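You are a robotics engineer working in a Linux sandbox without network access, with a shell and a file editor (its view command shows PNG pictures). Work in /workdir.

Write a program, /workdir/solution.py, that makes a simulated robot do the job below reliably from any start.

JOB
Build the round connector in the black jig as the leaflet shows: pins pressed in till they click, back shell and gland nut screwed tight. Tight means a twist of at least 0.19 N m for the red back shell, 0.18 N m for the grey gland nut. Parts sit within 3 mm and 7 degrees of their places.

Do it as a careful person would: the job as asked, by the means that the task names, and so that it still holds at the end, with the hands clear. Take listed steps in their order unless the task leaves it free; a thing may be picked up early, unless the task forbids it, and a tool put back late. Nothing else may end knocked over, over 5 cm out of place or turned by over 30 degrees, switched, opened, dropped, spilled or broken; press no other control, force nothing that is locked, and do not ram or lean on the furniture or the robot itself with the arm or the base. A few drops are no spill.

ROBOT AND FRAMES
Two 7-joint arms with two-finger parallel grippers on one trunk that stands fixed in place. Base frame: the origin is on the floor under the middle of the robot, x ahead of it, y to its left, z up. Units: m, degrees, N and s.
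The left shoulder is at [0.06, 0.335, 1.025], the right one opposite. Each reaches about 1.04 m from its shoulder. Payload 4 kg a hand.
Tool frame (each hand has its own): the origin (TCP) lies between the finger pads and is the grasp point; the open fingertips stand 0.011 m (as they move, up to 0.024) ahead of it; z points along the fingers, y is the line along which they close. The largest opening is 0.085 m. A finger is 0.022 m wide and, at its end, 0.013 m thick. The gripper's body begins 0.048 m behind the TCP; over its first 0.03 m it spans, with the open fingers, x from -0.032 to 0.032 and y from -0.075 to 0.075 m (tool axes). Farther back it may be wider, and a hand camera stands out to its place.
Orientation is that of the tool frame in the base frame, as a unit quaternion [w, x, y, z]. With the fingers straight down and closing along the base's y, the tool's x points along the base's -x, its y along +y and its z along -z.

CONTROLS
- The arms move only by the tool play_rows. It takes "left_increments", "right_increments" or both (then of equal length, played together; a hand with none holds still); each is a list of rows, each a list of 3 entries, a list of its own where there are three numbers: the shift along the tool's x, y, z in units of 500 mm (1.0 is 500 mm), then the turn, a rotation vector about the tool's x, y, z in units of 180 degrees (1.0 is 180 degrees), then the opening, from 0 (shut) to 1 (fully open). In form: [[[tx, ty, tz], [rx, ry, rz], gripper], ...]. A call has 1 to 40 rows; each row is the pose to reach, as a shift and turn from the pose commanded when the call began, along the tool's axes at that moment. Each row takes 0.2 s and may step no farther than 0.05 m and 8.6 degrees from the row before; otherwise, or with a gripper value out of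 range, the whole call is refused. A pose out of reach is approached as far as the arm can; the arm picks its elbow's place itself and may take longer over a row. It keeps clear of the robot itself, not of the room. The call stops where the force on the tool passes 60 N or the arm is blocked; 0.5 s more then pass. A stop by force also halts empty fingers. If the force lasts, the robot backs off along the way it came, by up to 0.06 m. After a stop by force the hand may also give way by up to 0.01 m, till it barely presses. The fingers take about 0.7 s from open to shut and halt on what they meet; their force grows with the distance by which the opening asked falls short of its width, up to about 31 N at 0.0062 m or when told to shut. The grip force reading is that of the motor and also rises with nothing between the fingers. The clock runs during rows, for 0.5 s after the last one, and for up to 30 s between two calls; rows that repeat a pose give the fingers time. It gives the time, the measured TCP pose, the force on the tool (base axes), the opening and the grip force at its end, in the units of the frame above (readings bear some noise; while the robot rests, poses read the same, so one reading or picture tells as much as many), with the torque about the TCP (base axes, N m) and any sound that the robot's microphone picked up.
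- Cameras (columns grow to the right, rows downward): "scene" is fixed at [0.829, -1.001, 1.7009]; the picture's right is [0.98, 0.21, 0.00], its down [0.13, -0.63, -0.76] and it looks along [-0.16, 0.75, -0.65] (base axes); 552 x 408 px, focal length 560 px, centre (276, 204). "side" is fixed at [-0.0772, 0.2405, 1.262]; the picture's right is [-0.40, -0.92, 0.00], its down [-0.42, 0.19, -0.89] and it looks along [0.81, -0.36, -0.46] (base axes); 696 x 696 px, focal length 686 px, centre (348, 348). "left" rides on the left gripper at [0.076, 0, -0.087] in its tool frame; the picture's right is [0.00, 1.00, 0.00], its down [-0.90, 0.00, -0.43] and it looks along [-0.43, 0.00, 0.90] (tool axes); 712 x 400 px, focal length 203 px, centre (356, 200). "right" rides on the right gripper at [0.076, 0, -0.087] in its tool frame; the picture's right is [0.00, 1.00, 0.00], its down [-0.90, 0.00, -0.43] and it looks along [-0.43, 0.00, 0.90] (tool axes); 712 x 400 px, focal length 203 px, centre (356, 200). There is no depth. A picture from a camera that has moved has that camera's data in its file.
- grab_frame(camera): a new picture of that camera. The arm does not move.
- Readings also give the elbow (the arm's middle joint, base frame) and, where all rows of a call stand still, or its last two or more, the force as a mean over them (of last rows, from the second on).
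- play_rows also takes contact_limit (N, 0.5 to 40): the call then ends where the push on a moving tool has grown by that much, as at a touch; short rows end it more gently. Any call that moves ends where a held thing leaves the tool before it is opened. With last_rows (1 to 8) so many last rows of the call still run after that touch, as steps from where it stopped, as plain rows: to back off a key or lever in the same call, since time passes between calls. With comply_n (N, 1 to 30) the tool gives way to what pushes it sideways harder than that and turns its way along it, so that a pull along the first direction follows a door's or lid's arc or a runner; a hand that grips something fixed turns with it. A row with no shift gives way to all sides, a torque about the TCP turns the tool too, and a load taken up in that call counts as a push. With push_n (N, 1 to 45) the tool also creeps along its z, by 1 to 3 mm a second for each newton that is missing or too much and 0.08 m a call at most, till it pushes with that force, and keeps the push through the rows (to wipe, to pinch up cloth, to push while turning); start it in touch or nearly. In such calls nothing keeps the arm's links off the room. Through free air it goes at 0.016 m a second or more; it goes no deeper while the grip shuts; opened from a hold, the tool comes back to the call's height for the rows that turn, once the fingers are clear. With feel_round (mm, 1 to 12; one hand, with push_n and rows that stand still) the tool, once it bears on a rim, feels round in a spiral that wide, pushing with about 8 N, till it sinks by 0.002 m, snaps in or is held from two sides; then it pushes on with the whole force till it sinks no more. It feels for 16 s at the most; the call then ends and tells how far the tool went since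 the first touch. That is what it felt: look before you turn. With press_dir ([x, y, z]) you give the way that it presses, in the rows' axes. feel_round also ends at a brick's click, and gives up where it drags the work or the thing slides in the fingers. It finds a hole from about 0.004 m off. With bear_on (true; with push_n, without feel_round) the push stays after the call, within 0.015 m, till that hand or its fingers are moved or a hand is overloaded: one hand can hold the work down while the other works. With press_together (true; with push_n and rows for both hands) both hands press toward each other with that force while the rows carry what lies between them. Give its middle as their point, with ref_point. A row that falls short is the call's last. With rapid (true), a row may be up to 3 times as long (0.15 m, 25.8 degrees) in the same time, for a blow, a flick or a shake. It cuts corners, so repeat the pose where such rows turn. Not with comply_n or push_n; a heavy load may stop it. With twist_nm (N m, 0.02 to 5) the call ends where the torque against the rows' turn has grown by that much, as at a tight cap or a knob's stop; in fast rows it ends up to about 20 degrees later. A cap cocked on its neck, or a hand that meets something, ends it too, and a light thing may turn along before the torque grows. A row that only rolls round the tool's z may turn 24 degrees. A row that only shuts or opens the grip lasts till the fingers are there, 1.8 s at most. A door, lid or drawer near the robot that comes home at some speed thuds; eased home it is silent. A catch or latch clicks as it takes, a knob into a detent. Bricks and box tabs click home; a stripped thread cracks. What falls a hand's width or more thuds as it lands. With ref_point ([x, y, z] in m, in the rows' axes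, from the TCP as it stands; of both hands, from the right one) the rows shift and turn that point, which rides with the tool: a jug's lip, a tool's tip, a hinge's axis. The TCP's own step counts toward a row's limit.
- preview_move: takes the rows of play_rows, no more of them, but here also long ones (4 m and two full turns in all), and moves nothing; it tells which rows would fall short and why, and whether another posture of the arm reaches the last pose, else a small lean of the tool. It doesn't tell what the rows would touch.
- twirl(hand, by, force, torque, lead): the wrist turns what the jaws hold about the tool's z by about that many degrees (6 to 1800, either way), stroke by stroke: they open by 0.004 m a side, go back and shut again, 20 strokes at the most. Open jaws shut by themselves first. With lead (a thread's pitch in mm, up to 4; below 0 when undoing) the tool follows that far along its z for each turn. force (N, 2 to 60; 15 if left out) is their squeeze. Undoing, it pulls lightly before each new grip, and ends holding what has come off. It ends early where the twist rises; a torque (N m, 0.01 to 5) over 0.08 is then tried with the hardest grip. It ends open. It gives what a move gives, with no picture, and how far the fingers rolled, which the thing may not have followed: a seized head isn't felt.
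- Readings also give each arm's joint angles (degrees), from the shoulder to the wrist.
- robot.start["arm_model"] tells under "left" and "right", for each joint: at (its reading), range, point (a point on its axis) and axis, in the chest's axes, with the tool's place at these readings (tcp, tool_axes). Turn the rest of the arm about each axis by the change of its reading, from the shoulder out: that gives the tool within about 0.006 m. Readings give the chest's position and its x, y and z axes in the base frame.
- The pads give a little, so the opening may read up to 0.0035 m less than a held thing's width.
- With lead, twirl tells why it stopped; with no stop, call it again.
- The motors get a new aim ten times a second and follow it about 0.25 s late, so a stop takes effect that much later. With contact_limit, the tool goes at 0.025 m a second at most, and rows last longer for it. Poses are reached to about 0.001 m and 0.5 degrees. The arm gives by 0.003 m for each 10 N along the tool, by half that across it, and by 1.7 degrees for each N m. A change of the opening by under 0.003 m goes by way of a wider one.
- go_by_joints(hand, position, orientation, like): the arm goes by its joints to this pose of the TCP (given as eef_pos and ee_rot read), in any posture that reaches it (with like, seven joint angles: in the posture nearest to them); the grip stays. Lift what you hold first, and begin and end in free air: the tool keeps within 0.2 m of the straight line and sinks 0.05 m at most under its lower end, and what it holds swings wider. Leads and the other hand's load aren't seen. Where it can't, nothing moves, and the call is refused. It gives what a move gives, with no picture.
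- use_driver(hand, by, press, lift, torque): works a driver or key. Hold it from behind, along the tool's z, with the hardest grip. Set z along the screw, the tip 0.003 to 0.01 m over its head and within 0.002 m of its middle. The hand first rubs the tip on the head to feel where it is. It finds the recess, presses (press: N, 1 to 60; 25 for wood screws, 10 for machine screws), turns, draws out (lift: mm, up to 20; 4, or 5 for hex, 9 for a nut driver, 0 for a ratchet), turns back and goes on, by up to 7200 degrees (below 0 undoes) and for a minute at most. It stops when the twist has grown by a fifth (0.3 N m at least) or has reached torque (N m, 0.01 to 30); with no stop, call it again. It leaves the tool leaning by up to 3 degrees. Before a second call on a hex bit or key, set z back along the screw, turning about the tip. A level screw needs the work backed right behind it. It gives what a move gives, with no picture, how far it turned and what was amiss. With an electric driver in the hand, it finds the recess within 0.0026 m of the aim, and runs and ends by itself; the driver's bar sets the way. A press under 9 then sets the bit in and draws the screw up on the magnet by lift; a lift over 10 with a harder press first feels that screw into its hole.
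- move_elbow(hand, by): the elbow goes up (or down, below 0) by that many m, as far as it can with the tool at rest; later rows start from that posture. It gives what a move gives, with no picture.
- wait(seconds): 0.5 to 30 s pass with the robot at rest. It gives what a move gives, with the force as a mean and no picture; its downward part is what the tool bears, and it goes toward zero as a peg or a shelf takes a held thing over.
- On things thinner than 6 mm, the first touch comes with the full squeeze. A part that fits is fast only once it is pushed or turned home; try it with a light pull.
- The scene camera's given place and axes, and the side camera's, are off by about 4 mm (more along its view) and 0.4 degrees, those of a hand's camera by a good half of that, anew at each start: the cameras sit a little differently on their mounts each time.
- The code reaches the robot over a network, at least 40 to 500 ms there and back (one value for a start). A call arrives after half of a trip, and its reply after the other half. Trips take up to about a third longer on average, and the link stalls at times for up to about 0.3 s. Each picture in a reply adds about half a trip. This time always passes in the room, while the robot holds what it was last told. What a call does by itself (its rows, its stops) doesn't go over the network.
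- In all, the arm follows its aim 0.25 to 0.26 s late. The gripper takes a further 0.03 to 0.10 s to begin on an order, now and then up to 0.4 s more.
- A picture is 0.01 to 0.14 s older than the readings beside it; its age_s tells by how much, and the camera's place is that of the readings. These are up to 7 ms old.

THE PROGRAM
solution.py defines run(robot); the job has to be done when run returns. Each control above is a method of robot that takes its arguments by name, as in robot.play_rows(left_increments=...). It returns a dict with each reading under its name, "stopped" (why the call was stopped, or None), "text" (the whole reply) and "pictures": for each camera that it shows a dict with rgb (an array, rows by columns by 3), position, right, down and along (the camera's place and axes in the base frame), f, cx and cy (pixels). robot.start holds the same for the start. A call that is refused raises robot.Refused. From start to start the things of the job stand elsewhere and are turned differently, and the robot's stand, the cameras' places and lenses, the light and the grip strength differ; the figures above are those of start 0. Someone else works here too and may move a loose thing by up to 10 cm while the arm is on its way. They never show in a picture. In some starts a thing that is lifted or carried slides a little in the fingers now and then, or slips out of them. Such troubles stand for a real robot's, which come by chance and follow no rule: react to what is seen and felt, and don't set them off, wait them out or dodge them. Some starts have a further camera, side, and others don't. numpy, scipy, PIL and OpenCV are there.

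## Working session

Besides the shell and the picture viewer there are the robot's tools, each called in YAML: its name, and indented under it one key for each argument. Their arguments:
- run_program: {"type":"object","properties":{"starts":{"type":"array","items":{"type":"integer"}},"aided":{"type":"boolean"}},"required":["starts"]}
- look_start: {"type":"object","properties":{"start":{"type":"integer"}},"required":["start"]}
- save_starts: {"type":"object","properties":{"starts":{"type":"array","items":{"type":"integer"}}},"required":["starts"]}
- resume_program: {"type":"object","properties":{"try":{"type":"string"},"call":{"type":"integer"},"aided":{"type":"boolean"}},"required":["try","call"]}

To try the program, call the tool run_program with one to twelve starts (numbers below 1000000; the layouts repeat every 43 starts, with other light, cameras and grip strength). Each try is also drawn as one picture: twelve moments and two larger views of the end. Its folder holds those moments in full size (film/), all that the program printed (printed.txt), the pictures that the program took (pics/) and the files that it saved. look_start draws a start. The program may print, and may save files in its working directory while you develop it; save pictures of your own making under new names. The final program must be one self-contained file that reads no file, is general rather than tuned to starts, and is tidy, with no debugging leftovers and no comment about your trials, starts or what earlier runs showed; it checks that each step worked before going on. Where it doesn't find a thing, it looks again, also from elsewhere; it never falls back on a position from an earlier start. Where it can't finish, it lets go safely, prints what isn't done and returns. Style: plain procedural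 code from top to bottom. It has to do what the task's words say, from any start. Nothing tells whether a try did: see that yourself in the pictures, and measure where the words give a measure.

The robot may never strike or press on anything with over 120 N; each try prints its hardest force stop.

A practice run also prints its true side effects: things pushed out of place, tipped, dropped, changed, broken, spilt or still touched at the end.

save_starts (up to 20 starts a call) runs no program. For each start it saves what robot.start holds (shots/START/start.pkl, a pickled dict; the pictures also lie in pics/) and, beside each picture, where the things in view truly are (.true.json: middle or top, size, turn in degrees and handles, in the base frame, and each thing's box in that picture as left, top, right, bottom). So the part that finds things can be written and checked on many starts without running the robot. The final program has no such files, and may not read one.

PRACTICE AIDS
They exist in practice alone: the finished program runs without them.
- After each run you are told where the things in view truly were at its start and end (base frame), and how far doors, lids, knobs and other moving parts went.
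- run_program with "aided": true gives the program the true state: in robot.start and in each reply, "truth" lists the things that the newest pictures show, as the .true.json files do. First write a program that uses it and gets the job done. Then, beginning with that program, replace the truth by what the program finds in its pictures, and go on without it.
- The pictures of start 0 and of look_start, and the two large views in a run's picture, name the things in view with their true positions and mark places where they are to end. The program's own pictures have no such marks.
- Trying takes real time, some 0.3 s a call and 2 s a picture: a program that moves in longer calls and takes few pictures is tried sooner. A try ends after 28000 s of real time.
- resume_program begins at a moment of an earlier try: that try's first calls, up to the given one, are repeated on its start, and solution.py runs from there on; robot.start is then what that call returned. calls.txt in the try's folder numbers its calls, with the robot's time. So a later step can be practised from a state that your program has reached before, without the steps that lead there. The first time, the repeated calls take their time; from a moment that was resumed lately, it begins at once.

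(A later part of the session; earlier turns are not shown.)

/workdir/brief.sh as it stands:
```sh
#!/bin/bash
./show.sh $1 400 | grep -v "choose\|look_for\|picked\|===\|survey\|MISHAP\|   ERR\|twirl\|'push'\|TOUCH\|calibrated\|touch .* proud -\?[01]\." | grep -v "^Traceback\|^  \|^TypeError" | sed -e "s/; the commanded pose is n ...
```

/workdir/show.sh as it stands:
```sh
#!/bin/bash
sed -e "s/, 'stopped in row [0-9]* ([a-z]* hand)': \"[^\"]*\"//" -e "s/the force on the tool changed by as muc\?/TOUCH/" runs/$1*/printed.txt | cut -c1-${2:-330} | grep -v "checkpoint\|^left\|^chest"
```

run_program:
  starts: [9,10,12,13]
  aided: true

```text
start 9: the program ran to its end; ended at 370 s after 166 calls; force stops 0; side effects: none; picture: runs/025_start9/film.png
truly, at the start (base frame, m): flanged shell middle [0.377, 0.146, 0.759], turned 152.0 degrees; orange insert middle [0.469, 0.059, 0.753], turned -161.0 degrees; white pin spacer middle [0.69, 0.125, 0.746], turned 32.0 degrees; black rubber seal middle [0.804, 0.01, 0.751], turned 125.0 degrees; yellow clamp ring middle [0.828, -0.096, 0.746], turned -130.0 degrees; green earth pin middle [0.559, 0.228, 0.777], turned -34.0 degrees; brass pin middle [0.503, 0.267, 0.778], turned -34.0 degrees; brass pin middle [0.531, 0.247, 0.778], turned -34.0 degrees; brass pin middle [0.587, 0.209, 0.778], turned -34.0 degrees; brass pin middle [0.616, 0.19, 0.778], turned -34.0 degrees; red back shell middle [0.54, -0.04, 0.778], turned 103.0 degrees; grey gland nut middle [0.683, -0.125, 0.753], turned 161.0 degrees; pin rack middle [0.559, 0.228, 0.765], turned -34.0 degrees; door lever middle [0.573, 0.731, 1.021], turned to -0.0 degrees (shut 0.0, open 40.0)
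truly, at the end (base frame, m): flanged shell middle [0.644, 0.006, 0.763], turned -45.0 degrees; orange insert middle [0.645, 0.007, 0.783], turned -46.0 degrees; white pin spacer middle [0.69, 0.125, 0.746], turned 32.0 degrees; black rubber seal middle [0.804, 0.01, 0.751], turned 125.0 degrees; yellow clamp ring middle [0.828, -0.096, 0.746], turned -130.0 degrees; green earth pin middle [0.6, 0.141, 0.773], turned -4.0 degrees; brass pin middle [0.503, 0.267, 0.778], turned -34.0 degrees; brass pin middle [0.531, 0.247, 0.778], turned -34.0 degrees; brass pin middle [0.587, 0.209, 0.778], turned -34.0 degrees; brass pin middle [0.616, 0.19, 0.778], turned -34.0 degrees; red back shell middle [0.54, -0.04, 0.778], turned 103.0 degrees; grey gland nut middle [0.683, -0.125, 0.753], turned 161.0 degrees; door lever middle [0.573, 0.731, 1.021], turned to -0.0 degrees (shut 0.0, open 40.0); door middle [0.369, 0.935, 0.999], turned to 0.0 degrees (shut 0.0, open 100.0)
truly, parts that move: door lever turns from 0 (shut) to 40 (open) degrees: -0 at the start, -0 to -0 on the way, -0 at the end; door turns from 0 (shut) to 100 (open) degrees: 0 at the start, 0 to 0 on the way, 0 at the end
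H z822.1'} [-0.1, 0.6, -0.4] w 0.0247
Trying again: the fingers met something beside the earth
[163 362s] MISHAP {'earth': [{'centre': [0.6, 0.141, 0.773], 'yaw': -4.0, 'tilt': 0, 'foot_top_z': [0.74, 0.806]}]}
[163 362s] checkpoint mishap
Stopped, as the earth could not be fitted. Not fitted: earth, brass 1, brass 2, brass 3, brass 4.
[164 363s] MISHAP {'earth': [{'centre': [0.6, 0.141, 0.773], 'yaw': -4.0, 'tilt': 0, 'foot_top_z': [0.74, 0.806]}]}
[164 363s] checkpoint mishap
=============================================================================================================================================================================================================================================================================================================================================================================================================================================================================================================================================================================================================================================================================================================================================================================================================================================================================================================================================================================================================================================================================================================================================================================================================================================================================================================================================================================================================================================================================================================================================================================================================================================================================================================================================================================================================================================================================================================================================================================================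=================================================================================== built 2 t 369.7

start 10: the program ran to its end; ended at 1163 s after 509 calls; force stops 0; side effects: none; picture: runs/025_start10/film.png
truly, at the start (base frame, m): flanged shell middle [0.393, -0.013, 0.759], turned 140.0 degrees; orange insert middle [0.337, 0.035, 0.753], turned -54.0 degrees; white pin spacer middle [0.598, -0.182, 0.746], turned 30.0 degrees; black rubber seal middle [0.478, -0.063, 0.751], turned 156.0 degrees; yellow clamp ring middle [0.615, -0.28, 0.746], turned 53.0 degrees; green earth pin middle [0.537, 0.082, 0.777], turned -34.0 degrees; brass pin middle [0.48, 0.12, 0.778], turned -34.0 degrees; brass pin middle [0.508, 0.101, 0.778], turned -34.0 degrees; brass pin middle [0.565, 0.063, 0.778], turned -34.0 degrees; brass pin middle [0.593, 0.044, 0.778], turned -34.0 degrees; red back shell middle [0.766, -0.262, 0.778], turned 179.0 degrees; grey gland nut middle [0.665, -0.153, 0.753], turned 37.0 degrees; leaflet middle [0.7, 0.138, 0.873], turned -44.0 degrees; pin rack middle [0.537, 0.082, 0.765], turned -34.0 degrees; door lever middle [0.503, 0.66, 1.021], turned to -0.0 degrees (shut 0.0, open 40.0)
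truly, at the end (base frame, m): flanged shell middle [0.572, -0.064, 0.763], turned -45.0 degrees; orange insert middle [0.573, -0.063, 0.783], turned -45.0 degrees; white pin spacer middle [0.598, -0.182, 0.746], turned 30.0 degrees; black rubber seal middle [0.478, -0.063, 0.751], turned 156.0 degrees; yellow clamp ring middle [0.615, -0.28, 0.746], turned 53.0 degrees; green earth pin middle [0.582, -0.053, 0.783], turned -142.0 degrees; brass pin middle [0.542, 0.036, 0.744], turned 60.0 degrees; brass pin middle [0.57, -0.078, 0.785], turned -150.0 degrees; brass pin middle [0.558, -0.066, 0.785], turned 21.0 degrees; brass pin middle [0.565, -0.051, 0.785], turned -16.0 degrees; red back shell middle [0.766, -0.262, 0.778], turned 179.0 degrees; grey gland nut middle [0.665, -0.153, 0.753], turned 37.0 degrees; door lever middle [0.503, 0.66, 1.021], turned to -0.0 degrees (shut 0.0, open 40.0); door middle [0.298, 0.864, 0.999], turned to 0.0 degrees (shut 0.0, open 100.0)
truly, parts that move: door lever turns from 0 (shut) to 40 (open) degrees: -0 at the start, -0 to -0 on the way, -0 at the end; door turns from 0 (shut) to 100 (open) degrees: 0 at the start, 0 to 0 on the way, 0 at the end
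, as the brass 4 could not be fitted. Not fitted: brass 4.
[507 1157s] MISHAP {'brass': [{'centre': [0.542, 0.036, 0.744], 'yaw': 60.0, 'tilt': 87, 'foot_top_z': [0.736, 0.752]}, {'centre': [0.57, -0.078, 0.785], 'yaw': -150.0, 'tilt': 0, 'foot_top_z': [0.753, 0.816]}, {'centre': [0.558, -0.066, 0.785], 'yaw': 21.0, 'tilt': 0, 'foot_top_z': [0.753, 0.816]}, {'centre': [0.565, -0.051, 0.785], 'yaw': -16.0, 'tilt': 0, 'foot_top_z': [0.753, 0.816]}]}
[507 1157s] checkpoint mishap
==============================================================================================================================================================================================================================================================================================================================================================================================================================================================================================================================================================================================================================================================================================================================================================================================================================================================================================================================================================================================================================================================================================================================================================================================================================================================================================================================================================================================================================================================================================================================================================================================================================================================================================================================================================================================================================================================================================================================================================================================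================================================================================== built 6 t 1162.7

start 12: the program ran to its end; ended at 971 s after 444 calls; force stops 0; side effects: none; picture: runs/025_start12/film.png
truly, at the start (base frame, m): flanged shell middle [0.618, 0.287, 0.759], turned 106.0 degrees; orange insert middle [0.532, 0.02, 0.753], turned -15.0 degrees; white pin spacer middle [0.766, -0.103, 0.746], turned -16.0 degrees; black rubber seal middle [0.752, -0.262, 0.751], turned 141.0 degrees; yellow clamp ring middle [0.824, -0.181, 0.746], turned -71.0 degrees; green earth pin middle [0.617, 0.155, 0.777], turned -36.0 degrees; brass pin middle [0.562, 0.195, 0.778], turned -36.0 degrees; brass pin middle [0.59, 0.175, 0.778], turned -36.0 degrees; brass pin middle [0.645, 0.135, 0.778], turned -36.0 degrees; brass pin middle [0.672, 0.115, 0.778], turned -36.0 degrees; red back shell middle [0.886, -0.139, 0.778], turned -141.0 degrees; grey gland nut middle [0.619, -0.115, 0.753], turned -32.0 degrees; pin rack middle [0.617, 0.155, 0.765], turned -36.0 degrees
truly, at the end (base frame, m): flanged shell middle [0.643, 0.007, 0.763], turned -45.0 degrees; orange insert middle [0.644, 0.009, 0.783], turned -45.0 degrees; white pin spacer middle [0.766, -0.103, 0.746], turned -16.0 degrees; black rubber seal middle [0.752, -0.262, 0.751], turned 141.0 degrees; yellow clamp ring middle [0.824, -0.181, 0.746], turned -71.0 degrees; green earth pin middle [0.653, 0.018, 0.783], turned -31.0 degrees; brass pin middle [0.621, 0.105, 0.744], turned -104.0 degrees; brass pin middle [0.641, -0.007, 0.785], turned -17.0 degrees; brass pin middle [0.629, 0.006, 0.785], turned -74.0 degrees; brass pin middle [0.637, 0.021, 0.785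], turned -36.0 degrees; red back shell middle [0.886, -0.139, 0.778], turned -141.0 degrees; grey gland nut middle [0.619, -0.115, 0.753], turned -32.0 degrees; door lever middle [0.573, 0.731, 1.021], turned to -0.0 degrees (shut 0.0, open 40.0); door middle [0.369, 0.935, 0.999], turned to 0.0 degrees (shut 0.0, open 100.0)
truly, parts that move: door lever turns from 0 (shut) to 40 (open) degrees: -0 at the start, -0 to -0 on the way, -0 at the end; door turns from 0 (shut) to 100 (open) degrees: 0 at the start, 0 to 0 on the way, 0 at the end
ed, as the brass 4 could not be fitted. Not fitted: brass 4.
[442 965s] MISHAP {'brass': [{'centre': [0.621, 0.105, 0.744], 'yaw': -104.0, 'tilt': 87, 'foot_top_z': [0.736, 0.753]}, {'centre': [0.641, -0.007, 0.785], 'yaw': -17.0, 'tilt': 0, 'foot_top_z': [0.753, 0.816]}, {'centre': [0.629, 0.006, 0.785], 'yaw': -74.0, 'tilt': 0, 'foot_top_z': [0.753, 0.816]}, {'centre': [0.637, 0.021, 0.785], 'yaw': -36.0, 'tilt': 0, 'foot_top_z': [0.753, 0.816]}]}
[442 965s] checkpoint mishap
==================================================================================================================================================================================================================================================================================================================================================================================================================================================================================================================================================================================================================================================================================================================================================================================================================================================================================================================================================================================================================================================================================================================================================================================================================================================================================================================================================================================================================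============================================================================================================================================================================================================================================================================================================================================================================================================================================================================================================================================================================================================================================================== built 6 t 970.6

start 13: the program ran to its end; ended at 1185 s after 487 calls; force stops 0; side effects: none; picture: runs/025_start13/film.png
truly, at the start (base frame, m): flanged shell middle [0.48, -0.013, 0.759], turned -36.0 degrees; orange insert middle [0.354, 0.088, 0.753], turned 160.0 degrees; white pin spacer middle [0.607, 0.01, 0.746], turned 114.0 degrees; black rubber seal middle [0.832, -0.178, 0.751], turned 47.0 degrees; yellow clamp ring middle [0.581, -0.263, 0.746], turned 108.0 degrees; green earth pin middle [0.523, 0.11, 0.777], turned -42.0 degrees; brass pin middle [0.473, 0.156, 0.778], turned -42.0 degrees; brass pin middle [0.498, 0.133, 0.778], turned -42.0 degrees; brass pin middle [0.548, 0.087, 0.778], turned -42.0 degrees; brass pin middle [0.574, 0.064, 0.778], turned -42.0 degrees; red back shell middle [0.774, -0.406, 0.778], turned 91.0 degrees; grey gland nut middle [0.676, -0.223, 0.753], turned 112.0 degrees; pin rack middle [0.523, 0.11, 0.765], turned -42.0 degrees; leaflet middle [0.739, 0.13, 0.873], turned -51.0 degrees; door lever middle [0.538, 0.625, 1.021], turned to -0.0 degrees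 (shut 0.0, open 40.0)
truly, at the end (base frame, m): flanged shell middle [0.608, -0.099, 0.763], turned -45.0 degrees; orange insert middle [0.609, -0.098, 0.783], turned -45.0 degrees; white pin spacer middle [0.612, 0.009, 0.746], turned 108.0 degrees; black rubber seal middle [0.832, -0.178, 0.751], turned 47.0 degrees; yellow clamp ring middle [0.581, -0.263, 0.746], turned 108.0 degrees; green earth pin middle [0.618, -0.088, 0.783], turned 82.0 degrees; brass pin middle [0.621, -0.105, 0.785], turned -79.0 degrees; brass pin middle [0.606, -0.113, 0.785], turned -101.0 degrees; brass pin middle [0.594, -0.101, 0.785], turned -27.0 degrees; brass pin middle [0.602, -0.086, 0.785], turned -102.0 degrees; red back shell middle [0.774, -0.406, 0.778], turned 91.0 degrees; grey gland nut middle [0.676, -0.223, 0.753], turned 112.0 degrees; door middle [0.334, 0.829, 0.999], turned to 0.0 degrees (shut 0.0, open 100.0); door lever middle [0.538, 0.625, 1.021], turned to -0.0 degrees (shut 0.0, open 40.0)
truly, parts that move: door lever turns from 0 (shut) to 40 (open) degrees: -0 at the start, -0 to -0 on the way, -0 at the end; door turns from 0 (shut) to 100 (open) degrees: 0 at the start, 0 to 0 on the way, 0 at the end
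20 w 0.01 [(-90, 68)] [ 31.  69. -62.  78.  69.  88.  21.]
[471 1153s] held brass 4 q 0.83 [-48.36   0.02  43.31] axis [53.18  0.05] w 0.0097
[471 1153s]        ERR [-0.4 -0.4 -0.5] tilt 0 dyaw 0.0
[477 1162s] set_in brass 4 [-0.1   1.14 22.57]
[482 1173s] play_rows {'stopped': 'TOUCH z840.0', 'heard': 'snap'} [-0.3, -0.1, 0.4] w 0.0002
[482 1173s] touch brass 4 proud -0.0
[483 1175s] play_rows {'push': "{'push_n': 8} z839.9"} [-1.9, -0.9, 8.2] w 0.0002
The connector is built.
==============================================================================================================================================================================================================================================================================================================================================================================================================================================================================================================================================================================================================================================================================================================================================================================================================================================================================================================================================================================================================================================================================================================================================================================================================================================================================================================================================================================================================================================================================================================================================================================================================================================================================================================================================================================================================================================================================================================================================================================================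================================================================================== built 7 t 1184.9
```

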